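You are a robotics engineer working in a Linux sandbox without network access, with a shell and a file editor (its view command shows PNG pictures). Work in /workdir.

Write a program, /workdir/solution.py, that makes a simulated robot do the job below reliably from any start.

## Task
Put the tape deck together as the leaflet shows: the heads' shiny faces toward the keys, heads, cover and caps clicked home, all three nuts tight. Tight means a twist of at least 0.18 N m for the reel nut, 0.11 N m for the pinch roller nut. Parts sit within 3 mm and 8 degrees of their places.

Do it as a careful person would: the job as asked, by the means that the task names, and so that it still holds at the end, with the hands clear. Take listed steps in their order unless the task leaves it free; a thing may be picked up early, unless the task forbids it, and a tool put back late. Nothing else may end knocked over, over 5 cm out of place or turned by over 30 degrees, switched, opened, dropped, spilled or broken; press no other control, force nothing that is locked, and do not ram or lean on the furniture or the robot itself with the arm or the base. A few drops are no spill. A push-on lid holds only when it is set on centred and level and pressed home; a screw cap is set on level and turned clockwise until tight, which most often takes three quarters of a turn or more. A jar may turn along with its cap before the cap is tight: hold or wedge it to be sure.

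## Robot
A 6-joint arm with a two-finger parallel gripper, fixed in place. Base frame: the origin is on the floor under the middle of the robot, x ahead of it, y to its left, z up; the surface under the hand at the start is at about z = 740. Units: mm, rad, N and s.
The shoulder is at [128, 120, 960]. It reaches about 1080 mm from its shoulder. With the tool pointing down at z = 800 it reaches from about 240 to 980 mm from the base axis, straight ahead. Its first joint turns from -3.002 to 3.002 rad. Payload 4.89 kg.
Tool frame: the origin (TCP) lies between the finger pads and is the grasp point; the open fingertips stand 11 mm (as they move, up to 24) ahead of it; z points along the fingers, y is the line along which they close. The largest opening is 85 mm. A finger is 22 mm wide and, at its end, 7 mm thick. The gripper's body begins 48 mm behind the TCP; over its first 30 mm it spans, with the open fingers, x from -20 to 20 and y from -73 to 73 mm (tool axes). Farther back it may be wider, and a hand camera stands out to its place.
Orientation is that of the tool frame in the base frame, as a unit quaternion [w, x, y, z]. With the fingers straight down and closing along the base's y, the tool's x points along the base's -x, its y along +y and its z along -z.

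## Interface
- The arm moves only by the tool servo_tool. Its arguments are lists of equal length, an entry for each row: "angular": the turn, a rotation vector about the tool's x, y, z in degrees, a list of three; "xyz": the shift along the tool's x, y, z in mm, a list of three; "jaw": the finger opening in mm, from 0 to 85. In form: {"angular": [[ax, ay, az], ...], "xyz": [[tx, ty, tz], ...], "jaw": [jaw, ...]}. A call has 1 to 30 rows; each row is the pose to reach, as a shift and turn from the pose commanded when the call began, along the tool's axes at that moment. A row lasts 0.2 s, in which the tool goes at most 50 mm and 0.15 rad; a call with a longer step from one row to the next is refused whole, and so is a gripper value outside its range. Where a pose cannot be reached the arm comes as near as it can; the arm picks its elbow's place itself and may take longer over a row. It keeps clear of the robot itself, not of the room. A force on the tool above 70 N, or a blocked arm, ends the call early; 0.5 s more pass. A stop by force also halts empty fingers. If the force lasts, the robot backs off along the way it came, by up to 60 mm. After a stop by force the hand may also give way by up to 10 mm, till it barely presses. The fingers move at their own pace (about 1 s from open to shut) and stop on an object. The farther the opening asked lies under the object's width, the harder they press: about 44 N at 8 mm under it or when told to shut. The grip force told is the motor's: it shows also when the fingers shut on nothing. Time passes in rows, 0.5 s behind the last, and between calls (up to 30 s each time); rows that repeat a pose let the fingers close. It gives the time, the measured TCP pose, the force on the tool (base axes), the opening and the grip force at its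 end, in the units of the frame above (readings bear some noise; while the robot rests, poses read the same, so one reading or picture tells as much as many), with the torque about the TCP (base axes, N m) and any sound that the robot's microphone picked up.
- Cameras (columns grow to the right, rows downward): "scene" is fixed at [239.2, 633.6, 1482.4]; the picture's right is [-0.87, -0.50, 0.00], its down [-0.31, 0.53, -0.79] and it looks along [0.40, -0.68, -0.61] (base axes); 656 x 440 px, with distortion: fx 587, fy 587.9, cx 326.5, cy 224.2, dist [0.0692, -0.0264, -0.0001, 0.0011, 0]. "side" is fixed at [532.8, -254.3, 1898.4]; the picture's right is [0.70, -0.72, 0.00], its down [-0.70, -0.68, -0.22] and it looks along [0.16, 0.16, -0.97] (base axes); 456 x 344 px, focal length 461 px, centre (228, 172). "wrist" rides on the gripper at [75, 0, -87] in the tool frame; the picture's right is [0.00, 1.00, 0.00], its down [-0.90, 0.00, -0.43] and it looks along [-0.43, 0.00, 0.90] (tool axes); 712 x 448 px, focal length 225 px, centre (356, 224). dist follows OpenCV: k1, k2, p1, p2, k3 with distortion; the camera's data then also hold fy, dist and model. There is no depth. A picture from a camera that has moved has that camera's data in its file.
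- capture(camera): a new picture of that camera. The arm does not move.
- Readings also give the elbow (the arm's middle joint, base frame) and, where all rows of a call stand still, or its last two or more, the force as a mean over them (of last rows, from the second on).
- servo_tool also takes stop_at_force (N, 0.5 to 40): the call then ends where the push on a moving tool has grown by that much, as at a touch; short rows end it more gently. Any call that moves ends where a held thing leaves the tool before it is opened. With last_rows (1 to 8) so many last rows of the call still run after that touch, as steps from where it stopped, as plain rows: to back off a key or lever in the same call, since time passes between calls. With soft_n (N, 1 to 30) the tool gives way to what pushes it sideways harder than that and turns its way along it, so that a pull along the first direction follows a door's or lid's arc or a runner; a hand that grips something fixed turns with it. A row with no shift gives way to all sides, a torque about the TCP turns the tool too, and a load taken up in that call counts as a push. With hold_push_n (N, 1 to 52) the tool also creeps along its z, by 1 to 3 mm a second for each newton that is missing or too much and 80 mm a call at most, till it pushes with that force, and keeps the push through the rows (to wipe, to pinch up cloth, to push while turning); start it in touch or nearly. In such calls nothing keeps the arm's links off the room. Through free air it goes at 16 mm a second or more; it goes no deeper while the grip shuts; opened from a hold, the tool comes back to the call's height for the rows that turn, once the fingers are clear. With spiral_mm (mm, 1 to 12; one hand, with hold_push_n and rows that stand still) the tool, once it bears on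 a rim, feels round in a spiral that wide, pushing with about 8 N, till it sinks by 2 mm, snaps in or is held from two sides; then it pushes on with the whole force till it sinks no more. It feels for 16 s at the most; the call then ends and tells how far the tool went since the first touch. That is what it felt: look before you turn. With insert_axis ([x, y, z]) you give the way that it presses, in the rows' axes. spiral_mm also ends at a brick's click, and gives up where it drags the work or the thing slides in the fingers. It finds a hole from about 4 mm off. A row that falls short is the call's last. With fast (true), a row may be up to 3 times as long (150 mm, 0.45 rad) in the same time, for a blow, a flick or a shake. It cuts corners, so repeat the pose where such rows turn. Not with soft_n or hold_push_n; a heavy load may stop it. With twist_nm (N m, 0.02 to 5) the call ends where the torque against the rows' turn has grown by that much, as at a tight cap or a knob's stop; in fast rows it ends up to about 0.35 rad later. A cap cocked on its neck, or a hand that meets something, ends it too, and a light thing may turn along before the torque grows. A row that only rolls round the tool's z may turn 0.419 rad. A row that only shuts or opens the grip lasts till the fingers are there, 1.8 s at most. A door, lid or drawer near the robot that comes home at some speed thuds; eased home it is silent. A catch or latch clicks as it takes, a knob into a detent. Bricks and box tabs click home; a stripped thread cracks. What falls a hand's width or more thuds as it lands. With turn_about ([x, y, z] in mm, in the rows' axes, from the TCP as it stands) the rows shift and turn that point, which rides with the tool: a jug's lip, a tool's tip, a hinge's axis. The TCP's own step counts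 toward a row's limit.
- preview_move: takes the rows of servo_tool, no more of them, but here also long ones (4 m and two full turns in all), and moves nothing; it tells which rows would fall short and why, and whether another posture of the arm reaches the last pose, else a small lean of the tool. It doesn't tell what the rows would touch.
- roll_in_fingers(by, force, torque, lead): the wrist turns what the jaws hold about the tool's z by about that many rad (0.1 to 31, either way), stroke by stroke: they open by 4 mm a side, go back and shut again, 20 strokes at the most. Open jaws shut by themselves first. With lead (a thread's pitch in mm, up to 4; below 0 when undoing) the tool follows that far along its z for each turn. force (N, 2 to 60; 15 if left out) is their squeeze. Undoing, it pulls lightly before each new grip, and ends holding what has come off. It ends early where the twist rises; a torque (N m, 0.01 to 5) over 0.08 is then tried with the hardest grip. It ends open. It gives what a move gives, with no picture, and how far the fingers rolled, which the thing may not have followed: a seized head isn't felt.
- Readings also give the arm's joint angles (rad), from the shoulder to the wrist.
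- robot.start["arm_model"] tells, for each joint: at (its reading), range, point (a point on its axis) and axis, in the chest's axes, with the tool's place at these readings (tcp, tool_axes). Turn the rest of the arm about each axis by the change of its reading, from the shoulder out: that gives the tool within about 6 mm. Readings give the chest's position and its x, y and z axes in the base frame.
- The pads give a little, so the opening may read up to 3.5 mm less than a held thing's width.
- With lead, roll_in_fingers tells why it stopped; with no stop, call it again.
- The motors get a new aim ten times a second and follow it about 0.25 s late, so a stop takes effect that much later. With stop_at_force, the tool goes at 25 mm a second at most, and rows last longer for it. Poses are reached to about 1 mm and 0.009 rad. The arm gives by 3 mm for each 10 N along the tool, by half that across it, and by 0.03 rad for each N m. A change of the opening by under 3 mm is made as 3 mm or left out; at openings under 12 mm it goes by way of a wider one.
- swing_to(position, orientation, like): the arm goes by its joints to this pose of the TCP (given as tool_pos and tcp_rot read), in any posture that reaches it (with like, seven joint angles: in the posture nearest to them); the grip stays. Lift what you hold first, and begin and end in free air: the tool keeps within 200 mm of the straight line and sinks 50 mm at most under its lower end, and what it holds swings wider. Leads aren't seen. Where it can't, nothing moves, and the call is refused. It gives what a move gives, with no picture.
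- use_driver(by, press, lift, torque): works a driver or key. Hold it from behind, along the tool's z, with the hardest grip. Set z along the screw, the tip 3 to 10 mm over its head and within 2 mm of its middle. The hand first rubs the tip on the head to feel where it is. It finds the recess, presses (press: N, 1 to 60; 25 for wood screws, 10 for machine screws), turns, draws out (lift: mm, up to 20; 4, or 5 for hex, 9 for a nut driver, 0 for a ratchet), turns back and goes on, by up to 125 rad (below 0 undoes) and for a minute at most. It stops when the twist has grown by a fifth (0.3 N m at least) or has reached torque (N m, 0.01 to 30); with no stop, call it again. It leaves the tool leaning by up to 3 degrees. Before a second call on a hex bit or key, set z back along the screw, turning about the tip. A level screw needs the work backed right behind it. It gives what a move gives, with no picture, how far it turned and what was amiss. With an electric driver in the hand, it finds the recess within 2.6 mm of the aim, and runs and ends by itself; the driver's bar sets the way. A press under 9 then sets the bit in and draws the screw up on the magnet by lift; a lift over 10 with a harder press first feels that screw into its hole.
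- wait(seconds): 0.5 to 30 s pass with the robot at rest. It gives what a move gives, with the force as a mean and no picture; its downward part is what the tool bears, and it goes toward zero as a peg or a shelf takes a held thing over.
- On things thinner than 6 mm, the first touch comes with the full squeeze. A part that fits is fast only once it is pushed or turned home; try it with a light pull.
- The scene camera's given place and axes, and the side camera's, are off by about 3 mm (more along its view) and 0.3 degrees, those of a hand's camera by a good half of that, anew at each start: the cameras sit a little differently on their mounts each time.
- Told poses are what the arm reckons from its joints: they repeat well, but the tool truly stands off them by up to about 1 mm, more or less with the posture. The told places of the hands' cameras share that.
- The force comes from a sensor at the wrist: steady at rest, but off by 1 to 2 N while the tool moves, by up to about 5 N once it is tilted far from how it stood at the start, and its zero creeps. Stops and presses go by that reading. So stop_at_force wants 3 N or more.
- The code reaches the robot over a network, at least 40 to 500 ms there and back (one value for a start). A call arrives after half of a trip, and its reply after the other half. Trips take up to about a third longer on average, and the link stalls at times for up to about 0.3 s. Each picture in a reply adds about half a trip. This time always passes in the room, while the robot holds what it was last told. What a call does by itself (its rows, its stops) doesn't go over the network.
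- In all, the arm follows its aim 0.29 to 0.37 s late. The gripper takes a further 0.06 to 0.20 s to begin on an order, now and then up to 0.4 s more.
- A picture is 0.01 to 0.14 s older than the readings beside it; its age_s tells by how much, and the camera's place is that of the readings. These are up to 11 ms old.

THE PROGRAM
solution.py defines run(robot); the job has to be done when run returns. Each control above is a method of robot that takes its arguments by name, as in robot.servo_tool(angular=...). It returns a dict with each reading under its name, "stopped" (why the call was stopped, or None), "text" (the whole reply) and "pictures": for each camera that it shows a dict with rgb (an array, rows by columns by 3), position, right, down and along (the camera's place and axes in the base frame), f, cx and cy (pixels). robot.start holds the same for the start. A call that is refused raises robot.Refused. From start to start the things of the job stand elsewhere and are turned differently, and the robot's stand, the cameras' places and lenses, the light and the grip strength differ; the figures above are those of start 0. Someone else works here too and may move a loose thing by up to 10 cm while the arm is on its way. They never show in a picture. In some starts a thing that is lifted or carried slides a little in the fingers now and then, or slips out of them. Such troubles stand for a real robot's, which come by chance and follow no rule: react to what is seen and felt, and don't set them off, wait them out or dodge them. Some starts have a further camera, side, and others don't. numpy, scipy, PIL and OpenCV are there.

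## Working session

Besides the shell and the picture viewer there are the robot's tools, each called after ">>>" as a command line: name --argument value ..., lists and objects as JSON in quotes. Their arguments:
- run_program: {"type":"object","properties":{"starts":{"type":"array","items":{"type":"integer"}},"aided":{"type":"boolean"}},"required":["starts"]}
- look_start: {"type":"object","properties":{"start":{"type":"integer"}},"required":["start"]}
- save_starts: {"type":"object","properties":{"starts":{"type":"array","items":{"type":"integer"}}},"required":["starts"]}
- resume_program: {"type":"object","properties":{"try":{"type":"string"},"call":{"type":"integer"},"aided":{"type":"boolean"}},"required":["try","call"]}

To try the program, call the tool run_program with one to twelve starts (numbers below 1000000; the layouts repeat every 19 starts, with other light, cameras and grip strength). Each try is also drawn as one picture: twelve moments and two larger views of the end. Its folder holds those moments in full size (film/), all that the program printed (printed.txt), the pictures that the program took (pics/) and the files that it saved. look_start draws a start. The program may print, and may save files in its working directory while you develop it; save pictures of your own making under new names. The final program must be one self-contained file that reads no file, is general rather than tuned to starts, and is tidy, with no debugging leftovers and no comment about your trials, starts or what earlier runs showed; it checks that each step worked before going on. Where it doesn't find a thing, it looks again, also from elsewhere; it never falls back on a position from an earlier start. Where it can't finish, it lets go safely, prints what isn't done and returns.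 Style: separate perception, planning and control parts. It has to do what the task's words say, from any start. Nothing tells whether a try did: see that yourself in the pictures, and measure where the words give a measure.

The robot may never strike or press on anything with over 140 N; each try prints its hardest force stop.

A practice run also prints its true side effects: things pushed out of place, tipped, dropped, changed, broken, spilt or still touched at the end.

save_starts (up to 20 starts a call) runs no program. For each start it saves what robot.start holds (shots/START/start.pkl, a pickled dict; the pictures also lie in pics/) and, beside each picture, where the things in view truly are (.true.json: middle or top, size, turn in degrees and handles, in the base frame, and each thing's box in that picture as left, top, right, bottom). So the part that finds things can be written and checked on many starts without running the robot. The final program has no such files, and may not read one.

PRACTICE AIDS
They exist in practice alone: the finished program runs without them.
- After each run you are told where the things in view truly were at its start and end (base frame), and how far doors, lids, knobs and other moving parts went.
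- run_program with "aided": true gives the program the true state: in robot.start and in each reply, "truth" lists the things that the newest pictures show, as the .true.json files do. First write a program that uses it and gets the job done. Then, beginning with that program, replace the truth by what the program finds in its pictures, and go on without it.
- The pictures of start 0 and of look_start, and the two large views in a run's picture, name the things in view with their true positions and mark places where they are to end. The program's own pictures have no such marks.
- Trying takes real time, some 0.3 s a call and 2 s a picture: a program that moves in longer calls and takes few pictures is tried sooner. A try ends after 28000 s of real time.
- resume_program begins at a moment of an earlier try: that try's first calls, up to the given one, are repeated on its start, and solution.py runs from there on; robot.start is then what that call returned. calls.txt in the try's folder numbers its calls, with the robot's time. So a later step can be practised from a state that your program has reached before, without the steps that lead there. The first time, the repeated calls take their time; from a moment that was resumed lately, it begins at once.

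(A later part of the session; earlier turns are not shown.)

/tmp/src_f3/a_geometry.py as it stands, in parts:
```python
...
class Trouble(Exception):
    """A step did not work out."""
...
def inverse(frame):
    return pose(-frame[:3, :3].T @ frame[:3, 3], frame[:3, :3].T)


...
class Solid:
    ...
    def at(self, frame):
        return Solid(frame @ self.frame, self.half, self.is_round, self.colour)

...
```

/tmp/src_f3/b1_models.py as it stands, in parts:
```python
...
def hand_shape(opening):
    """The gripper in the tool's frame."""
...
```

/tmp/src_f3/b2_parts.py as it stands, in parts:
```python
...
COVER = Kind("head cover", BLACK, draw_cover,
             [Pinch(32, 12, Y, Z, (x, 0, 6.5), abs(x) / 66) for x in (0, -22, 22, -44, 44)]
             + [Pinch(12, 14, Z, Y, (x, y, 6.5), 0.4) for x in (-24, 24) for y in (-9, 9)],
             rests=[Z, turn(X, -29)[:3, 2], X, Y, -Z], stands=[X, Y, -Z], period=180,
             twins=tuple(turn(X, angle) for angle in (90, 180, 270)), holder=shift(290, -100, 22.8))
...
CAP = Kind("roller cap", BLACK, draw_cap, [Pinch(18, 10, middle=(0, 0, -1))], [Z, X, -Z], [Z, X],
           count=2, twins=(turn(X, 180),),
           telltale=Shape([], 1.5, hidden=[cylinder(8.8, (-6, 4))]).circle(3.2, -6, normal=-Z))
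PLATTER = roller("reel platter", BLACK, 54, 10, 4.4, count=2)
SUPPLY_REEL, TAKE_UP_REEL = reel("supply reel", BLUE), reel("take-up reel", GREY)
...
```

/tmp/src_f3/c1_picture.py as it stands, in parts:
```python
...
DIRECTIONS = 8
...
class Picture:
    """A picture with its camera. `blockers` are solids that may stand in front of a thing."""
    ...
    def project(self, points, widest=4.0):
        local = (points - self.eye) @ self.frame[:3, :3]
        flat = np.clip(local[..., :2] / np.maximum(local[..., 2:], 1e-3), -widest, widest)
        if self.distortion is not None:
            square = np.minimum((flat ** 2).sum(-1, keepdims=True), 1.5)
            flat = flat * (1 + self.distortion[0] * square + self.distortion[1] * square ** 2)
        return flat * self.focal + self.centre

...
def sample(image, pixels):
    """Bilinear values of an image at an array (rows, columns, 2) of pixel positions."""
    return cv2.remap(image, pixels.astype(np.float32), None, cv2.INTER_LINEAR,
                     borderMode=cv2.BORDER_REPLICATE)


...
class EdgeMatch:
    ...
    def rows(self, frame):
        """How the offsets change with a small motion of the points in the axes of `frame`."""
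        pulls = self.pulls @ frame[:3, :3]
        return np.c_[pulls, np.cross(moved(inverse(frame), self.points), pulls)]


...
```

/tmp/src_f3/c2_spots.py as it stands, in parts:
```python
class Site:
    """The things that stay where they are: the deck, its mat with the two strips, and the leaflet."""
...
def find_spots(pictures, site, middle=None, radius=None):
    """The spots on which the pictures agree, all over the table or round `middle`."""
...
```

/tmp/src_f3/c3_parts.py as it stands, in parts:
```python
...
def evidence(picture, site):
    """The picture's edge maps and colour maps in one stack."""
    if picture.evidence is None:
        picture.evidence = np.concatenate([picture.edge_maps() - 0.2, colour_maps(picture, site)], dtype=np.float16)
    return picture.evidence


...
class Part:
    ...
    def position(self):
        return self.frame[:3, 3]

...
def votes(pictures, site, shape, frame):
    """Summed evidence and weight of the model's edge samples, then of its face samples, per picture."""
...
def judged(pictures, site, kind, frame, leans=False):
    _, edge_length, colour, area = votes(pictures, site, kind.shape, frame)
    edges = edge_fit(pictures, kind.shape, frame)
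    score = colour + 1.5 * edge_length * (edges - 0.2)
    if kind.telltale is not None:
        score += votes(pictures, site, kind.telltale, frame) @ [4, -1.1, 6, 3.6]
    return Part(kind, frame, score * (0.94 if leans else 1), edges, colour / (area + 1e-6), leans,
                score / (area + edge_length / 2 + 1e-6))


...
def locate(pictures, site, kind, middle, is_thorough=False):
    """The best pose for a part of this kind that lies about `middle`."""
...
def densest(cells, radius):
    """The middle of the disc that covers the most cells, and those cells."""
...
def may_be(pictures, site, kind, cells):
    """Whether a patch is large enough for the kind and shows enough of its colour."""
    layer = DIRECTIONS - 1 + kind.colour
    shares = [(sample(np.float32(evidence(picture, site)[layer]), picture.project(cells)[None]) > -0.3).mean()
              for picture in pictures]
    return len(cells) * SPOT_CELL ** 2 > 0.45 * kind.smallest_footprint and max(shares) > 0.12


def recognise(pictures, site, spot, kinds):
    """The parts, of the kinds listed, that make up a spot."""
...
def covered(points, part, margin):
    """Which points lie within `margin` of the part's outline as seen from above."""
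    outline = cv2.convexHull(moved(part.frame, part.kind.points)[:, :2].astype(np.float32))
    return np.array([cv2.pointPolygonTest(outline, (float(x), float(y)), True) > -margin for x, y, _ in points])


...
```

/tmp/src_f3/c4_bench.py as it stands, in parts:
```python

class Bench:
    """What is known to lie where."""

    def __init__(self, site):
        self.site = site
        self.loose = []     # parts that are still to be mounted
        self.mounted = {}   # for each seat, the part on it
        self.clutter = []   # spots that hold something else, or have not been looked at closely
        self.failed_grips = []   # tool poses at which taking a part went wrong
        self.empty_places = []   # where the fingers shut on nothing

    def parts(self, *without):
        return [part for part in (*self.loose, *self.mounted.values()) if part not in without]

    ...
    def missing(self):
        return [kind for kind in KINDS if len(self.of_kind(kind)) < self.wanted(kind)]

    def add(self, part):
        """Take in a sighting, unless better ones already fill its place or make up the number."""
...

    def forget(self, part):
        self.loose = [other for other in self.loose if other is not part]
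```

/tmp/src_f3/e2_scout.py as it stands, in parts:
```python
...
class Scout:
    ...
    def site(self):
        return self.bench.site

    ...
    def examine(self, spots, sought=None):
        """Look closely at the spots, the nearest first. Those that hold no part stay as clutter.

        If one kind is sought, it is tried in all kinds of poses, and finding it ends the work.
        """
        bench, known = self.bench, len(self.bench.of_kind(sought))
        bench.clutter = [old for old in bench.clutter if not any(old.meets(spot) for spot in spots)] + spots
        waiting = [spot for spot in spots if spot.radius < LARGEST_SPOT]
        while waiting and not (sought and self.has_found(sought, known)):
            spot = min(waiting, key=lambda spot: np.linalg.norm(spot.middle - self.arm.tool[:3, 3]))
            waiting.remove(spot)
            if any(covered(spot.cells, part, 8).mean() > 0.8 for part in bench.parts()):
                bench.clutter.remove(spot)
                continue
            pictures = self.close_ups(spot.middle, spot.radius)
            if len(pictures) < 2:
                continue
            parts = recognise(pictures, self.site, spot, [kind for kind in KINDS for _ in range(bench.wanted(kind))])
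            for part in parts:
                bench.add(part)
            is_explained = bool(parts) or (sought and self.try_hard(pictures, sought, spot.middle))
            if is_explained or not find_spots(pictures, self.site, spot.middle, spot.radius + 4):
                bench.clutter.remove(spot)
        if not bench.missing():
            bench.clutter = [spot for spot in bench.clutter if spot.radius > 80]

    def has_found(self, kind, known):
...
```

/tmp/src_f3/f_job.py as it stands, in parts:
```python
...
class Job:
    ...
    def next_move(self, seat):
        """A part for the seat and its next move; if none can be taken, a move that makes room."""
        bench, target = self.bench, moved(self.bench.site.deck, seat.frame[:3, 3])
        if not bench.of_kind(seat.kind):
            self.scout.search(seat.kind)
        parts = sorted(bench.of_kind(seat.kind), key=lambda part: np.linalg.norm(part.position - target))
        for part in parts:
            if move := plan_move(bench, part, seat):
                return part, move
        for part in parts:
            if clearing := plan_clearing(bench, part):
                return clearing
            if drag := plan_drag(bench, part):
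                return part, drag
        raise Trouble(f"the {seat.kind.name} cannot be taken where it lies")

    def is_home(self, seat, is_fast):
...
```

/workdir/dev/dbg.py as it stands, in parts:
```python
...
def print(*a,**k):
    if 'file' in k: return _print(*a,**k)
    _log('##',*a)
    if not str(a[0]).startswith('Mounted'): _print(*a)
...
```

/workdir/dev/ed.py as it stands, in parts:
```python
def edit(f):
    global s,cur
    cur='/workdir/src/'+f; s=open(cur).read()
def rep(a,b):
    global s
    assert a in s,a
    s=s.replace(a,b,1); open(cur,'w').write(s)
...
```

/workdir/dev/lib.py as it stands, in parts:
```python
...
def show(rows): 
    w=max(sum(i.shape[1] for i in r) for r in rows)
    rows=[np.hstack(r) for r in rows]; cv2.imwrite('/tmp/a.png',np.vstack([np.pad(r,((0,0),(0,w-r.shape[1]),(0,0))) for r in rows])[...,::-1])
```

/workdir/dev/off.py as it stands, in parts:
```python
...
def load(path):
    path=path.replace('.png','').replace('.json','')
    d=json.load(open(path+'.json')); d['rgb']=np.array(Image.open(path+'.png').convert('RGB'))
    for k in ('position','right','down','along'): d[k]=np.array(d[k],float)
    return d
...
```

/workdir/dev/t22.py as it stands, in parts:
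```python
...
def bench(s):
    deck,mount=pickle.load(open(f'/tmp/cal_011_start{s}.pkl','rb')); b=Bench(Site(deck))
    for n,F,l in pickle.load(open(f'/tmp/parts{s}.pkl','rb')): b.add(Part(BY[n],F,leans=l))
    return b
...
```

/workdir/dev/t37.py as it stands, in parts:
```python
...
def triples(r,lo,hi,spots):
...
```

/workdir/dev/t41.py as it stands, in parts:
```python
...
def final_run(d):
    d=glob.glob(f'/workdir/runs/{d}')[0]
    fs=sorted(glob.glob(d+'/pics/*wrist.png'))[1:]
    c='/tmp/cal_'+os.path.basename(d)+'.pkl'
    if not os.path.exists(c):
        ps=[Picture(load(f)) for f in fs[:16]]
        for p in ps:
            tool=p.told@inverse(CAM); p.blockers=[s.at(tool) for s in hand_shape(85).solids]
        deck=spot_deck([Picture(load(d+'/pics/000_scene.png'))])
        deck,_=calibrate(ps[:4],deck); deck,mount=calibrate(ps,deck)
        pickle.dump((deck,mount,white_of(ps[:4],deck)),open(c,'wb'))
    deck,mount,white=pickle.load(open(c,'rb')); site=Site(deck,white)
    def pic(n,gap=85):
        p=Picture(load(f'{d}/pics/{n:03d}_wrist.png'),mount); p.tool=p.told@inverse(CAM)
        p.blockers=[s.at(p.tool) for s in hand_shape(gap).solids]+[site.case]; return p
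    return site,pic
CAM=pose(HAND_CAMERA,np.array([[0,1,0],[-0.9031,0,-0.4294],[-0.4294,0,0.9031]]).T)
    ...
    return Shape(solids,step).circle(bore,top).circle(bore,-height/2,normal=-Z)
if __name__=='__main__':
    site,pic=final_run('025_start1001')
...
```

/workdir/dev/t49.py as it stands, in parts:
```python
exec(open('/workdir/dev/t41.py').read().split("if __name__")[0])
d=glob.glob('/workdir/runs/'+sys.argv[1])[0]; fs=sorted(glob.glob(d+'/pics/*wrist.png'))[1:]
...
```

```bash
cd /workdir; cat > dev/t50.py <<'E'
exec(open('/workdir/dev/t41.py').read().split("if __name__")[0])
d='/workdir/runs/027_start1009'; fs=sorted(glob.glob(d+'/pics/*wrist.png'))[1:]
deck,white,mount,loose,_,clutter=pickle.load(open('/tmp/state_027_start1009.pkl','rb')); site=Site(deck,white)
def pic(n):
    p=Picture(load(fs[n-1]),mount); p.tool=p.told@inverse(CAM); p.blockers=[s.at(p.tool) for s in hand_shape(85).solids]+[site.case]; return p
if __name__=='__main__':
  print(white); rows=[]
  for ns,kind,m,w in (((17,18,19),CAP,[595,-290,752],40),((38,39,40),TAKE_UP_REEL,[860,-243,755],100),((35,36,37),TAKE_UP_REEL,[862,-243,755],100)):
    ps=[pic(n) for n in ns]; m=np.array(m,float)
    sp=find_spots(ps,site,m,kind.radius+35); print([(s.middle.round().tolist(),round(s.radius),len(s.cells)) for s in sp])
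    p=locate(ps,site,kind,m); print(kind.name,p.position,p.score,p.edges,p.colour,p.clarity,p.is_sure)
    cells=np.concatenate([s.cells for s in sp]) if sp else None
    if sp:
        mid,inside=densest(cells,kind.radius); print('may be',may_be(ps,site,kind,inside),len(inside)*4,kind.smallest_footprint,mid,[(sample(np.float32(evidence(q,site)[DIRECTIONS-1+kind.colour]),q.project(inside)[None])>-0.3).mean() for q in ps])
    sc=240/2/w
    def crop(q,im):
        c=q.project(m); return cv2.warpAffine(im,np.array([[sc,0,-(c[0]-w)*sc],[0,sc,-(c[1]-w)*sc]]),(240,240))
    rows.append([crop(q,q.rgb) for q in ps]+[crop(q,np.repeat(np.uint8(127+127*np.float32(evidence(q,site)[DIRECTIONS-1+kind.colour]))[...,None],3,2)) for q in ps])
  show(rows)
E
python3 dev/t50.py
```

```text
[241. 227. 205.]
[([603.0, -277.0, 751.0], 38, 360)]
roller cap [ 598.07 -293.47  755.66] 101.52191037137936 0.6360246339856208 0.3650042880595003 0.9797240585361477 True
may be False 508 158.4 [ 594.76 -254.18  749.69] [np.float64(0.0), np.float64(0.031496062992125984), np.float64(0.09448818897637795)]
[([777.0, -157.0, 755.0], 21, 205), ([763.0, -266.0, 755.0], 14, 64), ([852.0, -243.0, 755.0], 67, 1314)]
take-up reel [ 863.73 -242.59  755.11] 84.63823759151592 0.6187584751989209 -0.38006375134497844 0.052573794141464555 True
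may be False 4284 12070.710723696384 [ 845.74 -211.19  755.  ] [np.float64(0.4080298786181139), np.float64(0.15126050420168066), np.float64(0.5079365079365079)]
[([779.0, -157.0, 755.0], 21, 185), ([765.0, -267.0, 755.0], 11, 41), ([847.0, -246.0, 755.0], 71, 1376)]
take-up reel [ 863.93 -242.65  755.11] -32.094639900973675 0.49126624855046835 -0.3425565230900275 -0.02025733939470141 True
may be False 4372 12070.710723696384 [ 841.15 -212.95  755.  ] [np.float64(0.5306495882891126), np.float64(0.10612991765782251), np.float64(0.38517840805123515)]
```

View /tmp/a.png

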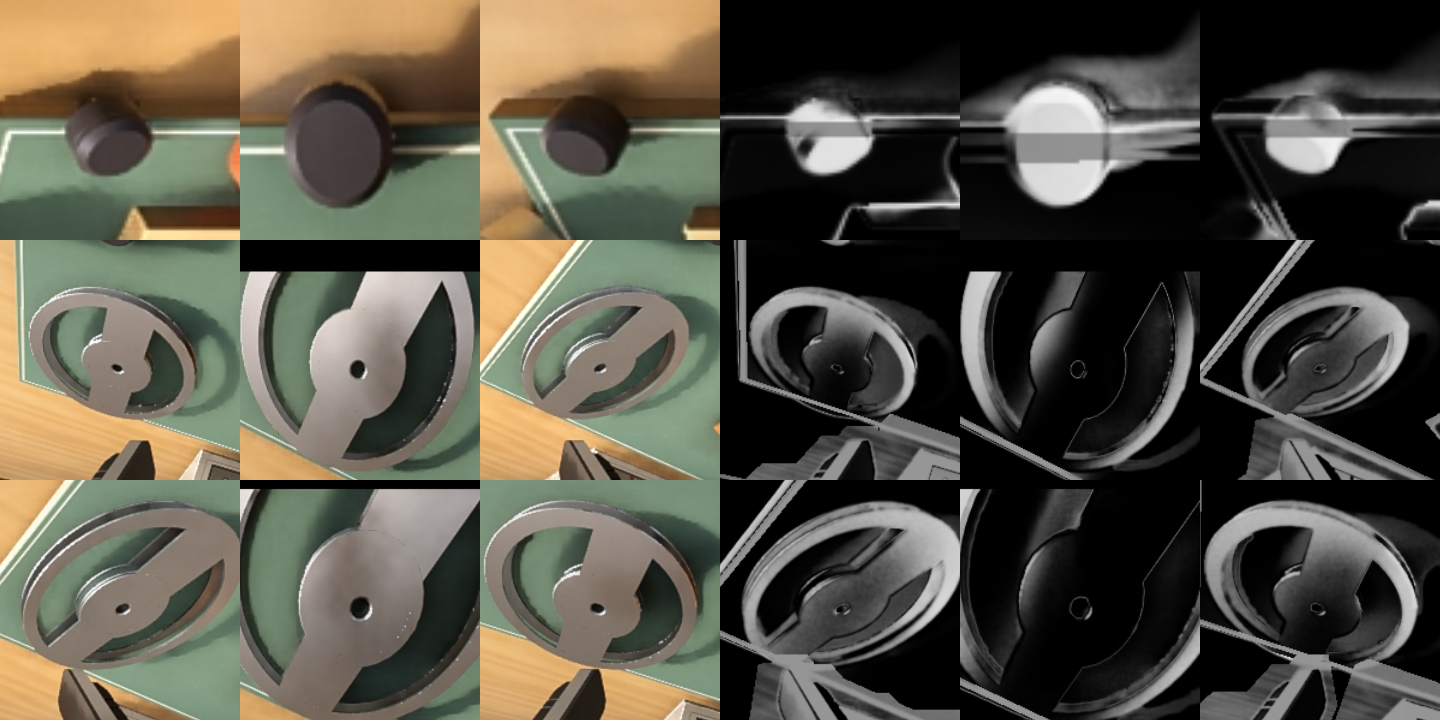

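```bash
cd /workdir; cat > /tmp/e.py <<'E'
exec(open('/workdir/dev/ed.py').read())
edit('c3_parts.py')
rep('''    score = colour + 1.5 * edge_length * (edges - 0.2)
''','''    if kind.radius > 50 and edges > 0.48 and colour > -0.65 * area:
        colour = max(colour, 2 * (edges - 0.35) * area)   # a large, pale part can pass for ground; its edges cannot
    score = colour + 1.5 * edge_length * (edges - 0.2)
''')
edit('c4_bench.py')
rep('''    def forget(self, part):''','''    def sift_clutter(self, trust_small_spots):
        """Drop the small spots that a known part accounts for, or all of them: most are only shadows."""
        def is_explained(spot):
            return any(spot.radius < part.kind.radius + 20 and covered(spot.cells, part, 8).mean() > 0.3
                       for part in self.parts())

        self.clutter = [spot for spot in self.clutter
                        if spot.radius > SMALL_SPOT or (trust_small_spots and not is_explained(spot))]

    def forget(self, part):''')
rep('''

class Bench:''','''

SMALL_SPOT = 80.0   # the radius up to which a spot may be no more than parts and their shadows


class Bench:''')
edit('e2_scout.py')
rep('''        if not bench.missing():
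            bench.clutter = [spot for spot in bench.clutter if spot.radius > 80]
''','''        bench.sift_clutter(trust_small_spots=bool(bench.missing()))
''')
edit('f_job.py')
rep('''        raise Trouble(f"the {seat.kind.name} cannot be taken where it lies")
''','''        if any(spot.radius <= SMALL_SPOT for spot in bench.clutter):
            bench.sift_clutter(trust_small_spots=False)
            return self.next_move(seat)
        raise Trouble(f"the {seat.kind.name} cannot be taken where it lies")
''')
E
python3 /tmp/e.py; cat > dev/t51.py <<'E'
import sys
s=open('/workdir/dev/t41.py').read().split("if __name__")[0]
exec(s)
exec(open('/workdir/dev/t37.py').read().split("if __name__")[0].split('\n',1)[1])
for name in sys.argv[1:]:
    site,pic=final_run(name); d=f'/workdir/runs/{name}'; ns=[int(os.path.basename(f)[:3]) for f in sorted(glob.glob(d+'/pics/*wrist.png'))[1:]][:95]
    class r: log=[(Picture(load(f'{d}/pics/{n:03d}_wrist.png')).told@inverse(CAM),) for n in ns]
    spots=find_spots([pic(n) for n in ns[4:16]],site); out=[]; seen=set()
    for c,tri in triples(r,17,len(ns),spots):
        sp=min(spots,key=lambda q:np.linalg.norm(q.middle-c))
        if np.linalg.norm(sp.middle-c)>25 or sp.radius<45 or id(sp) in seen: continue
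        seen.add(id(sp)); ps=[pic(ns[i-1]) for i in tri]
        found=recognise(ps,site,sp,[COVER,SUPPLY_REEL,TAKE_UP_REEL,PLATTER])
        for p in found:
            v=votes(ps,site,p.kind.shape,p.frame); other=''
            if 'reel' in p.kind.name and p.kind is not PLATTER:
                w=votes(ps,site,(SUPPLY_REEL if p.kind is TAKE_UP_REEL else TAKE_UP_REEL).shape,p.frame); other=f' other{w[2]/w[3]:.2f}'
            out.append(f'{p.kind.name}{p.position[:2].round().astype(int).tolist()} e{p.edges:.2f} raw{v[2]/v[3]:.2f} cl{p.clarity:.2f}{other}')
        if not found: out.append(f'none{sp.middle[:2].round().astype(int).tolist()}')
    print(name[-4:],' | '.join(out),flush=True)
E
(timeout 420 python3 dev/t51.py 027_start1009 027_start1006 027_start1007 027_start1008 027_start1010 027_start1011 > /tmp/o1.txt 2>&1 &  timeout 420 python3 dev/t51.py 027_start1012 027_start1013 027_start1014 027_start1015 027_start1016 027_start1017 > /tmp/o2.txt 2>&1; wait); cat /tmp/o1.txt /tmp/o2.txt
```

```text
1009 take-up reel[864, -243] e0.62 raw-0.38 cl0.73 other-0.99 | head cover[548, -145] e0.56 raw0.54 cl0.74 | supply reel[864, 401] e0.76 raw0.65 cl1.04 other-0.92
1006 head cover[685, -259] e0.56 raw0.10 cl0.68 | take-up reel[913, -291] e0.68 raw0.63 cl0.86 other-0.98 | supply reel[913, 353] e0.72 raw0.69 cl0.95 other-0.82
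1007 head cover[686, -360] e0.58 raw0.13 cl0.74 | take-up reel[914, -392] e0.65 raw0.50 cl0.80 other-0.97 | supply reel[914, 252] e0.70 raw0.79 cl0.98 other-0.94
1008 head cover[645, -420] e0.67 raw0.53 cl0.92 | supply reel[914, 302] e0.69 raw0.77 cl0.96 other-0.94 | take-up reel[914, -342] e0.64 raw0.40 cl0.78 other-0.99
1010 head cover[704, 194] e0.61 raw0.08 cl0.81 | take-up reel[888, 333] e0.71 raw0.57 cl0.92 other-0.97 | supply reel[432, 788] e0.82 raw0.42 cl1.18 other-0.46
1011 head cover[655, -326] e0.63 raw0.63 cl0.90 | take-up reel[913, -342] e0.69 raw0.28 cl0.89 other-0.99 | supply reel[913, 302] e0.71 raw0.77 cl0.97 other-0.93
1012 head cover[636, -309] e0.57 raw0.14 cl0.71 | supply reel[864, 303] e0.78 raw0.67 cl1.09 other-0.74 | take-up reel[864, -341] e0.74 raw0.62 cl1.01 other-0.98
1013 take-up reel[913, -291] e0.70 raw0.51 cl0.91 other-0.98 | head cover[589, -55] e0.70 raw0.64 cl1.02 | supply reel[912, 352] e0.80 raw0.76 cl1.14 other-0.96
1014 take-up reel[853, 439] e0.70 raw0.58 cl0.91 other-0.97 | head cover[604, 250] e0.68 raw0.61 cl0.90 | supply reel[397, 895] e0.70 raw0.71 cl0.92 other-0.92
1015 take-up reel[812, -294] e0.64 raw0.70 cl0.86 other-0.98 | head cover[485, -26] e0.54 raw0.66 cl0.80 | supply reel[813, 350] e0.78 raw0.79 cl1.08 other-0.95
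1016 head cover[480, -145] e0.65 raw0.63 cl0.85 | take-up reel[812, -292] e0.70 raw0.69 cl0.91 other-0.94 | supply reel[812, 352] e0.82 raw0.82 cl1.17 other-0.97
1017 head cover[473, -57] e0.61 raw0.28 cl0.80 | supply reel[762, 303] e0.85 raw0.75 cl1.24 other-0.86 | take-up reel[762, -342] e0.63 raw0.66 cl0.82 other-0.96
```

```bash
cd /workdir; md5sum solution.py /tmp/final_v3.py; diff -r src /tmp/src_f3; cat dev/t51.py
```

```text
4f5726fe43d77f88e4e250b81e42ce31  solution.py
4f5726fe43d77f88e4e250b81e42ce31  /tmp/final_v3.py
diff -r src/c3_parts.py /tmp/src_f3/c3_parts.py
147,148d146
<     if kind.radius > 50 and edges > 0.48 and colour > -0.65 * area:
<         colour = max(colour, 2 * (edges - 0.35) * area)   # a large, pale part can pass for ground; its edges cannot
diff -r src/c4_bench.py /tmp/src_f3/c4_bench.py
3,5d2
< SMALL_SPOT = 80.0   # the radius up to which a spot may be no more than parts and their shadows
< 
< 
43,51d39
< 
<     def sift_clutter(self, trust_small_spots):
<         """Drop the small spots that a known part accounts for, or all of them: most are only shadows."""
<         def is_explained(spot):
<             return any(spot.radius < part.kind.radius + 20 and covered(spot.cells, part, 8).mean() > 0.3
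<                        for part in self.parts())
< 
<         self.clutter = [spot for spot in self.clutter
<                         if spot.radius > SMALL_SPOT or (trust_small_spots and not is_explained(spot))]
diff -r src/e2_scout.py /tmp/src_f3/e2_scout.py
82c82,83
<         bench.sift_clutter(trust_small_spots=bool(bench.missing()))
---
>         if not bench.missing():
>             bench.clutter = [spot for spot in bench.clutter if spot.radius > 80]
diff -r src/f_job.py /tmp/src_f3/f_job.py
72,74d71
<         if any(spot.radius <= SMALL_SPOT for spot in bench.clutter):
<             bench.sift_clutter(trust_small_spots=False)
<             return self.next_move(seat)
import sys
s=open('/workdir/dev/t41.py').read().split("if __name__")[0]
exec(s)
exec(open('/workdir/dev/t37.py').read().split("if __name__")[0].split('\n',1)[1])
for name in sys.argv[1:]:
    site,pic=final_run(name); d=f'/workdir/runs/{name}'; ns=[int(os.path.basename(f)[:3]) for f in sorted(glob.glob(d+'/pics/*wrist.png'))[1:]][:95]
    class r: log=[(Picture(load(f'{d}/pics/{n:03d}_wrist.png')).told@inverse(CAM),) for n in ns]
    spots=find_spots([pic(n) for n in ns[4:16]],site); out=[]; seen=set()
    for c,tri in triples(r,17,len(ns),spots):
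        sp=min(spots,key=lambda q:np.linalg.norm(q.middle-c))
        if np.linalg.norm(sp.middle-c)>25 or sp.radius<45 or id(sp) in seen: continue
        seen.add(id(sp)); ps=[pic(ns[i-1]) for i in tri]
        found=recognise(ps,site,sp,[COVER,SUPPLY_REEL,TAKE_UP_REEL,PLATTER])
        for p in found:
            v=votes(ps,site,p.kind.shape,p.frame); other=''
            if 'reel' in p.kind.name and p.kind is not PLATTER:
                w=votes(ps,site,(SUPPLY_REEL if p.kind is TAKE_UP_REEL else TAKE_UP_REEL).shape,p.frame); other=f' other{w[2]/w[3]:.2f}'
            out.append(f'{p.kind.name}{p.position[:2].round().astype(int).tolist()} e{p.edges:.2f} raw{v[2]/v[3]:.2f} cl{p.clarity:.2f}{other}')
        if not found: out.append(f'none{sp.middle[:2].round().astype(int).tolist()}')
    print(name[-4:],' | '.join(out),flush=True)
```

```bash
cd /workdir; cat src/c3_parts*
```

```text
def step_up(values, middle, width):
    return 1 / (1 + np.exp(np.clip((middle - values) / width, -30, 30)))


def colour_maps(picture, site):
    """For each colour, how far each pixel speaks for (1) or against (-1) a part of that colour."""
    stands_out = np.nan_to_num(picture.foreground_of(site), nan=0.6)
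    logs = np.log(cv2.GaussianBlur(picture.rgb.astype(np.float32), (0, 0), 0.6) / site.white + 0.05)
    warm, yellow, bright = logs[..., 0] - logs[..., 1], logs[..., 1] - logs[..., 2], logs.mean(2)
    plain = step_up(-np.abs(warm), -0.28, 0.05) * step_up(-np.abs(yellow), -0.34, 0.06)
    grey = plain * step_up(bright, -1.25, 0.15)
    likeness = {BLACK: step_up(-bright, 0.6, 0.12) * np.maximum(plain, step_up(-bright, 1.9, 0.15)),
                GREY: grey, SHINY: grey,
                RED: step_up(warm, 0.45, 0.07),
                BLUE: step_up(-warm - yellow, 0.4, 0.08),
                BRASS: step_up(yellow - 0.7 * np.abs(warm), 0.35, 0.08)}
    return np.array([2 * likeness[colour] * stands_out - 1 for colour in sorted(likeness)], np.float32)


def evidence(picture, site):
    """The picture's edge maps and colour maps in one stack."""
    if picture.evidence is None:
        picture.evidence = np.concatenate([picture.edge_maps() - 0.2, colour_maps(picture, site)], dtype=np.float16)
    return picture.evidence


def sample_evidence(picture, shape, rotations, centres):
    """The model's samples that the picture shows, for many poses: pose index, pixel, map and weight."""
    eyes = np.einsum("oji,oj->oi", rotations, picture.eye - centres)

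    def turned(index, vectors):
        return np.einsum("pij,pj->pi", rotations[index], vectors)

    edge_pose, index = shape.edges_seen(eyes)
    edge_points = centres[edge_pose] + turned(edge_pose, shape.edges[index, :3])
    along = picture.project(edge_points + turned(edge_pose, shape.edges[index, 3:6])) - picture.project(edge_points)
    directions = np.round(np.arctan2(along[:, 1], along[:, 0]) * DIRECTIONS / np.pi) % DIRECTIONS
    lengths = np.linalg.norm(shape.edges[index, 3:6], axis=1)

    face_pose, index = shape.faces_seen(eyes)
    faces = shape.faces[index]
    face_points, normals = centres[face_pose] + turned(face_pose, faces[:, :3]), turned(face_pose, faces[:, 3:6])
    areas = faces[:, 6] * (normals * unit(picture.eye - face_points)).sum(1)
    areas[np.isin(faces[:, 7], (SHINY, BRASS)) & (normals[:, 2] < 0.7)] *= 0.1   # metal mirrors the ground

    points = np.r_[edge_points, face_points]
    seen = picture.sees(points)
    return (np.r_[edge_pose, face_pose][seen], picture.project(points[seen]),
            np.r_[directions, DIRECTIONS - 1 + faces[:, 7]][seen].astype(int), np.r_[lengths, areas / 6][seen])


def support(pictures, site, shape, rotations, positions):
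    """How well the pictures bear out the model at positions (turns, places, 3) near each other."""
    if len(rotations) > 150:   # by halves, to save memory
        return np.concatenate([support(pictures, site, shape, *half)
                               for half in zip(np.array_split(rotations, 2), np.array_split(positions, 2))])
    centres, scores = positions.mean(1), np.zeros(positions.shape[:2])
    for picture in pictures:
        maps = evidence(picture, site)
        strides = np.array([1, maps.shape[2]])
        owners, pixels, layers, weights = sample_evidence(picture, shape, rotations, centres)
        starts = np.round(pixels).astype(int) @ strides + layers * maps[0].size
        shifts = np.round(picture.project(positions) - picture.project(centres)[:, None]).astype(int) @ strides
        for place, column in enumerate(shifts.T):
            values = maps.take(starts + column[owners], mode="clip")
            scores[:, place] += np.bincount(owners, weights * values, len(centres))
    return scores / len(pictures)


def turns_with(kind, ups):
    """Orientations, all round the upright, in which one of the directions `ups` points up."""
    frames = []
    for up in ups:
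        span = 360 if abs(up[2]) < 1 else max(kind.period, 1)
        frames += [turn(Z, yaw) @ aligning(up, Z) for yaw in np.arange(0, span, min(20, 300 / kind.radius))]
    return frames


def resting_turns(kind, site, middle, is_thorough):
    """Orientations in which the part can lie there, and for each whether it leans on something."""
    level, leaning = turns_with(kind, kind.rests), []
    slopes = (14, 27, 40) if kind.radius < 25 else (5, 10, 20)
    for direction in range(0, 360, 45 if is_thorough else 90):
        downhill = (site.deck @ turn(Z, direction))[:3, 0]
        heights = site.bearing(middle + np.linspace(-1, 1, 9)[:, None] * (kind.radius + 4) * downhill)
        if is_thorough or (np.diff(heights) < 0).any():
            leaning += [turn(cross(Z, downhill), slope) @ frame for slope in slopes for frame in level]
    return np.array(level + leaning)[:, :3, :3], np.arange(len(level) + len(leaning)) >= len(level)


def settled(kind, site, rotations, places):
    """Positions (turns, places, 3) at which the part, so turned, touches what is under it."""
    points = np.einsum("oij,pj->opi", rotations, kind.points)
    lowest = np.argsort(points[..., 2], 1)[:, :len(kind.points) // 2:max(1, len(kind.points) // 100)]
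    points = np.take_along_axis(points, lowest[..., None], 1)
    positions = np.tile(places, (len(rotations), 1, 1))
    for i, place in enumerate(places):
        positions[:, i, 2] = (site.bearing(points + place) - points[..., 2]).max(1)
    return positions


@dataclass(eq=False)
class Part:
    """A part at a pose, and how well the pictures bear it out."""
    kind: Kind
    frame: np.ndarray
    score: float = 0.0    # for weighing sightings against each other
    edges: float = 0.0    # the share of its edges that were found
    colour: float = 0.0   # from -1 to 1
    leans: bool = False   # on a step or on another thing
    clarity: float = 0.0  # the score for its size; about 1 for a part in plain view

    @property
    def position(self):
        return self.frame[:3, 3]

    @property
    def solids(self):
        return [solid.at(self.frame) for solid in self.kind.rough.solids]

    @property
    def is_sure(self):
        return self.edges > 0.28 and self.edges + 0.4 * self.colour > 0.33

    @property
    def is_plain(self):
        """Sure enough even where no spot has pointed to it."""
        return self.edges > 0.36 and self.clarity > 0.48


def votes(pictures, site, shape, frame):
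    """Summed evidence and weight of the model's edge samples, then of its face samples, per picture."""
    sums = np.zeros(4)
    for picture in pictures:
        _, pixels, layers, weights = sample_evidence(picture, shape, frame[None, :3, :3], frame[None, :3, 3])
        columns, rows = np.round(pixels).astype(int).T
        values, is_face = weights * evidence(picture, site)[layers, rows, columns], layers >= DIRECTIONS
        sums += [values[~is_face].sum(), weights[~is_face].sum(), values[is_face].sum(), weights[is_face].sum()]
    return sums / len(pictures)


def judged(pictures, site, kind, frame, leans=False):
    _, edge_length, colour, area = votes(pictures, site, kind.shape, frame)
    edges = edge_fit(pictures, kind.shape, frame)
    if kind.radius > 50 and edges > 0.48 and colour > -0.65 * area:
        colour = max(colour, 2 * (edges - 0.35) * area)   # a large, pale part can pass for ground; its edges cannot
    score = colour + 1.5 * edge_length * (edges - 0.2)
    if kind.telltale is not None:
        score += votes(pictures, site, kind.telltale, frame) @ [4, -1.1, 6, 3.6]
    return Part(kind, frame, score * (0.94 if leans else 1), edges, colour / (area + 1e-6), leans,
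                score / (area + edge_length / 2 + 1e-6))


def refitted(pictures, site, kind, frame, leans=False):
    """The part with its pose moved onto the edges near it; unless it leans, it keeps its tilt and height."""
    stiffness = (1, 1, 3, 300, 300, 100) if leans else (1, 1, 1e5, 1e7, 1e7, 100)
    frame = fitted(pictures, kind.shape, frame, (4, 3, 2, 2, 1.5), stiffness)
    return judged(pictures, site, kind, frame, leans)


def best_of(parts):
    return max(parts, key=lambda part: part.score, default=None)


def locate(pictures, site, kind, middle, is_thorough=False):
    """The best pose for a part of this kind that lies about `middle`."""
    if kind.holder is not None and np.linalg.norm((moved(inverse(site.deck), middle) - kind.holder[:3, 3])[:2]) < 25:
        kept = refitted(pictures, site, kind, site.deck @ kind.holder)
        if kept.edges > 0.47:
            return kept
    rotations, leans = resting_turns(kind, site, middle, is_thorough)
    offsets = offsets_around(max(6 + 4 * is_thorough, 0.33 * kind.radius), 2.0 if kind.radius < 25 else 3.0)
    positions = settled(kind, site, rotations, middle + offsets)
    scores = support(pictures, site, kind.rough, rotations, positions)
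    places, scores = scores.argmax(1), scores.max(1)
    parts = []
    for group in (np.nonzero(~leans)[0], np.nonzero(leans)[0]):
        for i in group[np.argsort(-scores[group])[:6]]:
            if scores[i] >= min(0.6 * scores.max(), scores.max()) or not (parts or leans[i]):
                parts.append(refitted(pictures, site, kind, pose(positions[i, places[i]], rotations[i]), leans[i]))
    return best_of(parts)


def likely_places(pictures, site, kind, middle, radius, count=4):
    """Where the pictures look most like a part of this kind, for ground too motley to show spots."""
    rotations, ticks, peaks = np.array(turns_with(kind, kind.rests))[:, :3, :3], np.arange(-10.5, 12, 3), []
    for tile in site.grounded(middle + offsets_around(radius, 24.0)):
        seeing = [picture for picture in pictures if picture.sees(tile[None] + 30 * Z).all()]
        if len(seeing) > 1:
            positions = settled(kind, site, rotations, tile + grid(ticks, ticks).reshape(-1, 3))
            scores = support(seeing, site, kind.rough, rotations, positions) * (1 - 0.7 / len(seeing))
            peaks.append((scores.max(), positions.reshape(-1, 3)[scores.argmax()]))
    places = []
    for _, place in sorted(peaks, key=lambda peak: -peak[0]):
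        if all(np.linalg.norm(place - other) > 1.5 * kind.radius for other in places):
            places.append(place)
    return places[:count]


def right_way_round(pictures, site, part, expected=None):
    """The best of the poses that look much like the part's; in doubt, the one that was expected."""
    parts = [part]
    for twin in part.kind.twins:
        frame = part.frame @ twin
        if not part.leans:
            frame = placed(frame, settled(part.kind, site, frame[None, :3, :3], frame[None, :3, 3])[0, 0])
        parts.append(refitted(pictures, site, part.kind, frame, part.leans))
    for other in parts:
        if part.kind.underside is not None:
            other.score *= 1 + edge_fit(pictures, part.kind.underside, other.frame)
        if expected is not None and angle_between(other.frame[:3, 2], expected[:3, 2]) < 50:
            other.score *= 1.1
    return best_of(parts)


def densest(cells, radius):
    """The middle of the disc that covers the most cells, and those cells."""
    few = cells[::1 + len(cells) // 500]
    middle = few[(np.linalg.norm(few[:, None, :2] - few[:, :2], axis=2) < radius).sum(1).argmax()]
    for _ in range(3):
        inside = cells[np.linalg.norm(cells[:, :2] - middle[:2], axis=1) < radius + 3]
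        middle = inside.mean(0)
    return middle, inside


def may_be(pictures, site, kind, cells):
    """Whether a patch is large enough for the kind and shows enough of its colour."""
    layer = DIRECTIONS - 1 + kind.colour
    shares = [(sample(np.float32(evidence(picture, site)[layer]), picture.project(cells)[None]) > -0.3).mean()
              for picture in pictures]
    return len(cells) * SPOT_CELL ** 2 > 0.45 * kind.smallest_footprint and max(shares) > 0.12


def recognise(pictures, site, spot, kinds):
    """The parts, of the kinds listed, that make up a spot."""
    reach = spot.radius + 6
    cells = [patch.cells for patch in find_spots(pictures, site, spot.middle, spot.radius + 30)
             if np.linalg.norm(patch.cells[:, :2] - spot.middle[:2], axis=1).min() < reach]
    cells, kinds, found = np.concatenate(cells or [spot.cells]), list(kinds), []
    while len(cells) * SPOT_CELL ** 2 > SMALLEST_SPOT:
        trials = []
        for kind in sorted(set(kinds), key=KINDS.index):
            middle, inside = densest(cells, kind.radius)
            if may_be(pictures, site, kind, inside):
                trials.append(locate(pictures, site, kind, middle))
            if kind.radius > 50 and abs(kind.radius - spot.radius) < 15 and not found:
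                trials.append(locate(pictures, site, kind, spot.middle))   # large things fool the ground's colour
        best = best_of([part for part in trials if part.is_sure and part.clarity > 0.33
                        and not any(overlap(part, other) for other in found)])
        if best is None:
            middle, _ = densest(cells, 12)
            cells = cells[np.linalg.norm(cells[:, :2] - middle[:2], axis=1) > (25 if len(cells) < 300 else np.inf)]
            continue
        found.append(right_way_round(pictures, site, best))
        kinds.remove(best.kind)
        cells = cells[~covered(cells, found[-1], 7)]
    return found


def covered(points, part, margin):
    """Which points lie within `margin` of the part's outline as seen from above."""
    outline = cv2.convexHull(moved(part.frame, part.kind.points)[:, :2].astype(np.float32))
    return np.array([cv2.pointPolygonTest(outline, (float(x), float(y)), True) > -margin for x, y, _ in points])


def overlap(part, other):
    points = moved(part.frame, part.kind.points)
    return min(solid.distance(np.r_[points, [part.position]]).min() for solid in other.solids) < -3


def in_fingers(picture, site, kind, tool, expected):
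    """The held part as the picture shows it. It may have slid, mostly downward, and swung about the closing line."""
    across = tool[:3, 1]
    level = unit(cross(across, Z))
    axes = pose(rotation=np.array([level, across, cross(level, across)]).T)
    swings, slides = np.arange(-30, 31, 5), grid(np.arange(-4, 4.1, 1.0), np.arange(-9, 6.1, 1.0)).reshape(-1, 3)
    pivot = placed(tool, moved(tool, [0, 0, 20]))
    frames = np.array([pivot @ turn(Y, swing) @ inverse(pivot) @ expected for swing in swings])
    positions = frames[:, None, :3, 3] + slides[:, :2] @ axes[:3, [0, 2]].T
    scores = support([picture], site, kind.shape, frames[:, :3, :3], positions)
    scores -= 0.01 * np.abs(scores).max() * (np.abs(swings[:, None]) / 4 + np.abs(slides[:, :2]) @ [3, 1])
    swing, slide = np.unravel_index(scores.argmax(), scores.shape)
    unswung = len(swings) // 2
    parts = []
    for doubt, frame in ((0, expected), (0.04, placed(expected, positions[unswung, scores[unswung].argmax()])),
                         (0.12, placed(frames[swing], positions[swing, slide]))):
        frame = fitted([picture], kind.shape, frame, (4, 3, 2, 2, 1.5), (25, 5, 2, 1e6, 1e4, 1e6), axes, True)
        parts.append(judged([picture], site, kind, frame))
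        parts[-1].score = parts[-1].edges - doubt
    return best_of(parts)


def deck_in_view(picture, site):
    """The deck's pose as one picture shows it, which takes in the arm's error in this very posture."""
    return fitted([picture], DECK, site.deck, (3, 2, 1.5, 1.5), (30, 30, 1e6, 1e12, 1e12, 1e6), is_anchored=True)


def on_seat(pictures, site, seat):
    """The seat's part, at whatever height on its post or in its holes the pictures show it.

    The deck is too motley a background for a colour to count against a part.
    """
    parts = []
    for rise in np.arange(0, seat.travel + 2, 2.0):
        frame = fitted(pictures, seat.kind.shape, raised(site.deck @ seat.frame, rise), (2.5, 2, 1.5),
                       (60, 60, 1, 1e7, 1e7, 1e4), is_anchored=True)
        parts.append(judged(pictures, site, seat.kind, frame))
    best = max(parts, key=lambda part: part.edges + 0.2 * part.colour)
    if len(pictures) > 1:
        foot = shift(z=-9)
        cocked = max((refitted(pictures, site, seat.kind, best.frame @ foot @ turn(axis, tilt) @ inverse(foot), True)
                      for axis, tilt in ((X, 0), (X, -9), (X, 9), (Y, -9), (Y, 9))), key=lambda part: part.edges)
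        best = cocked if cocked.edges > max(best.edges + 0.08, 0.4) else best
    best.colour = max(best.colour, 0)
    return best
```

```bash
cd /workdir; for n in 1009 1010 1012; do python3 dev/t51.py 027_start$n & done; wait; sed -n 1,200p src/b2_parts.py | grep -n -i "reel" 
```

```text
1010 head cover[704, 194] e0.61 raw0.08 cl0.81 | take-up reel[888, 333] e0.71 raw0.57 cl0.92 other-0.97 | supply reel[432, 788] e0.82 raw0.42 cl1.18 other-0.46
1012 head cover[636, -309] e0.57 raw0.14 cl0.71 | supply reel[864, 303] e0.78 raw0.67 cl1.09 other-0.74 | take-up reel[864, -341] e0.74 raw0.62 cl1.01 other-0.98
1009 take-up reel[864, -243] e0.62 raw-0.38 cl0.73 other-0.99 | head cover[548, -145] e0.56 raw0.54 cl0.74 | supply reel[864, 401] e0.76 raw0.65 cl1.04 other-0.92
114:def reel(name, colour):
147:PLATTER = roller("reel platter", BLACK, 54, 10, 4.4, count=2)
148:SUPPLY_REEL, TAKE_UP_REEL = reel("supply reel", BLUE), reel("take-up reel", GREY)
149:REEL_NUT = nut("reel nut", BLACK, 28, 17, 4.2, count=2)
151:         CAP, PLATTER, SUPPLY_REEL, TAKE_UP_REEL, REEL_NUT]
185:    [on_post(kind, post, 10) for kind, post in zip((SUPPLY_REEL, TAKE_UP_REEL), SPINDLES)],
186:    [on_post(REEL_NUT, post, 22, twist=0.26) for post in SPINDLES],
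```

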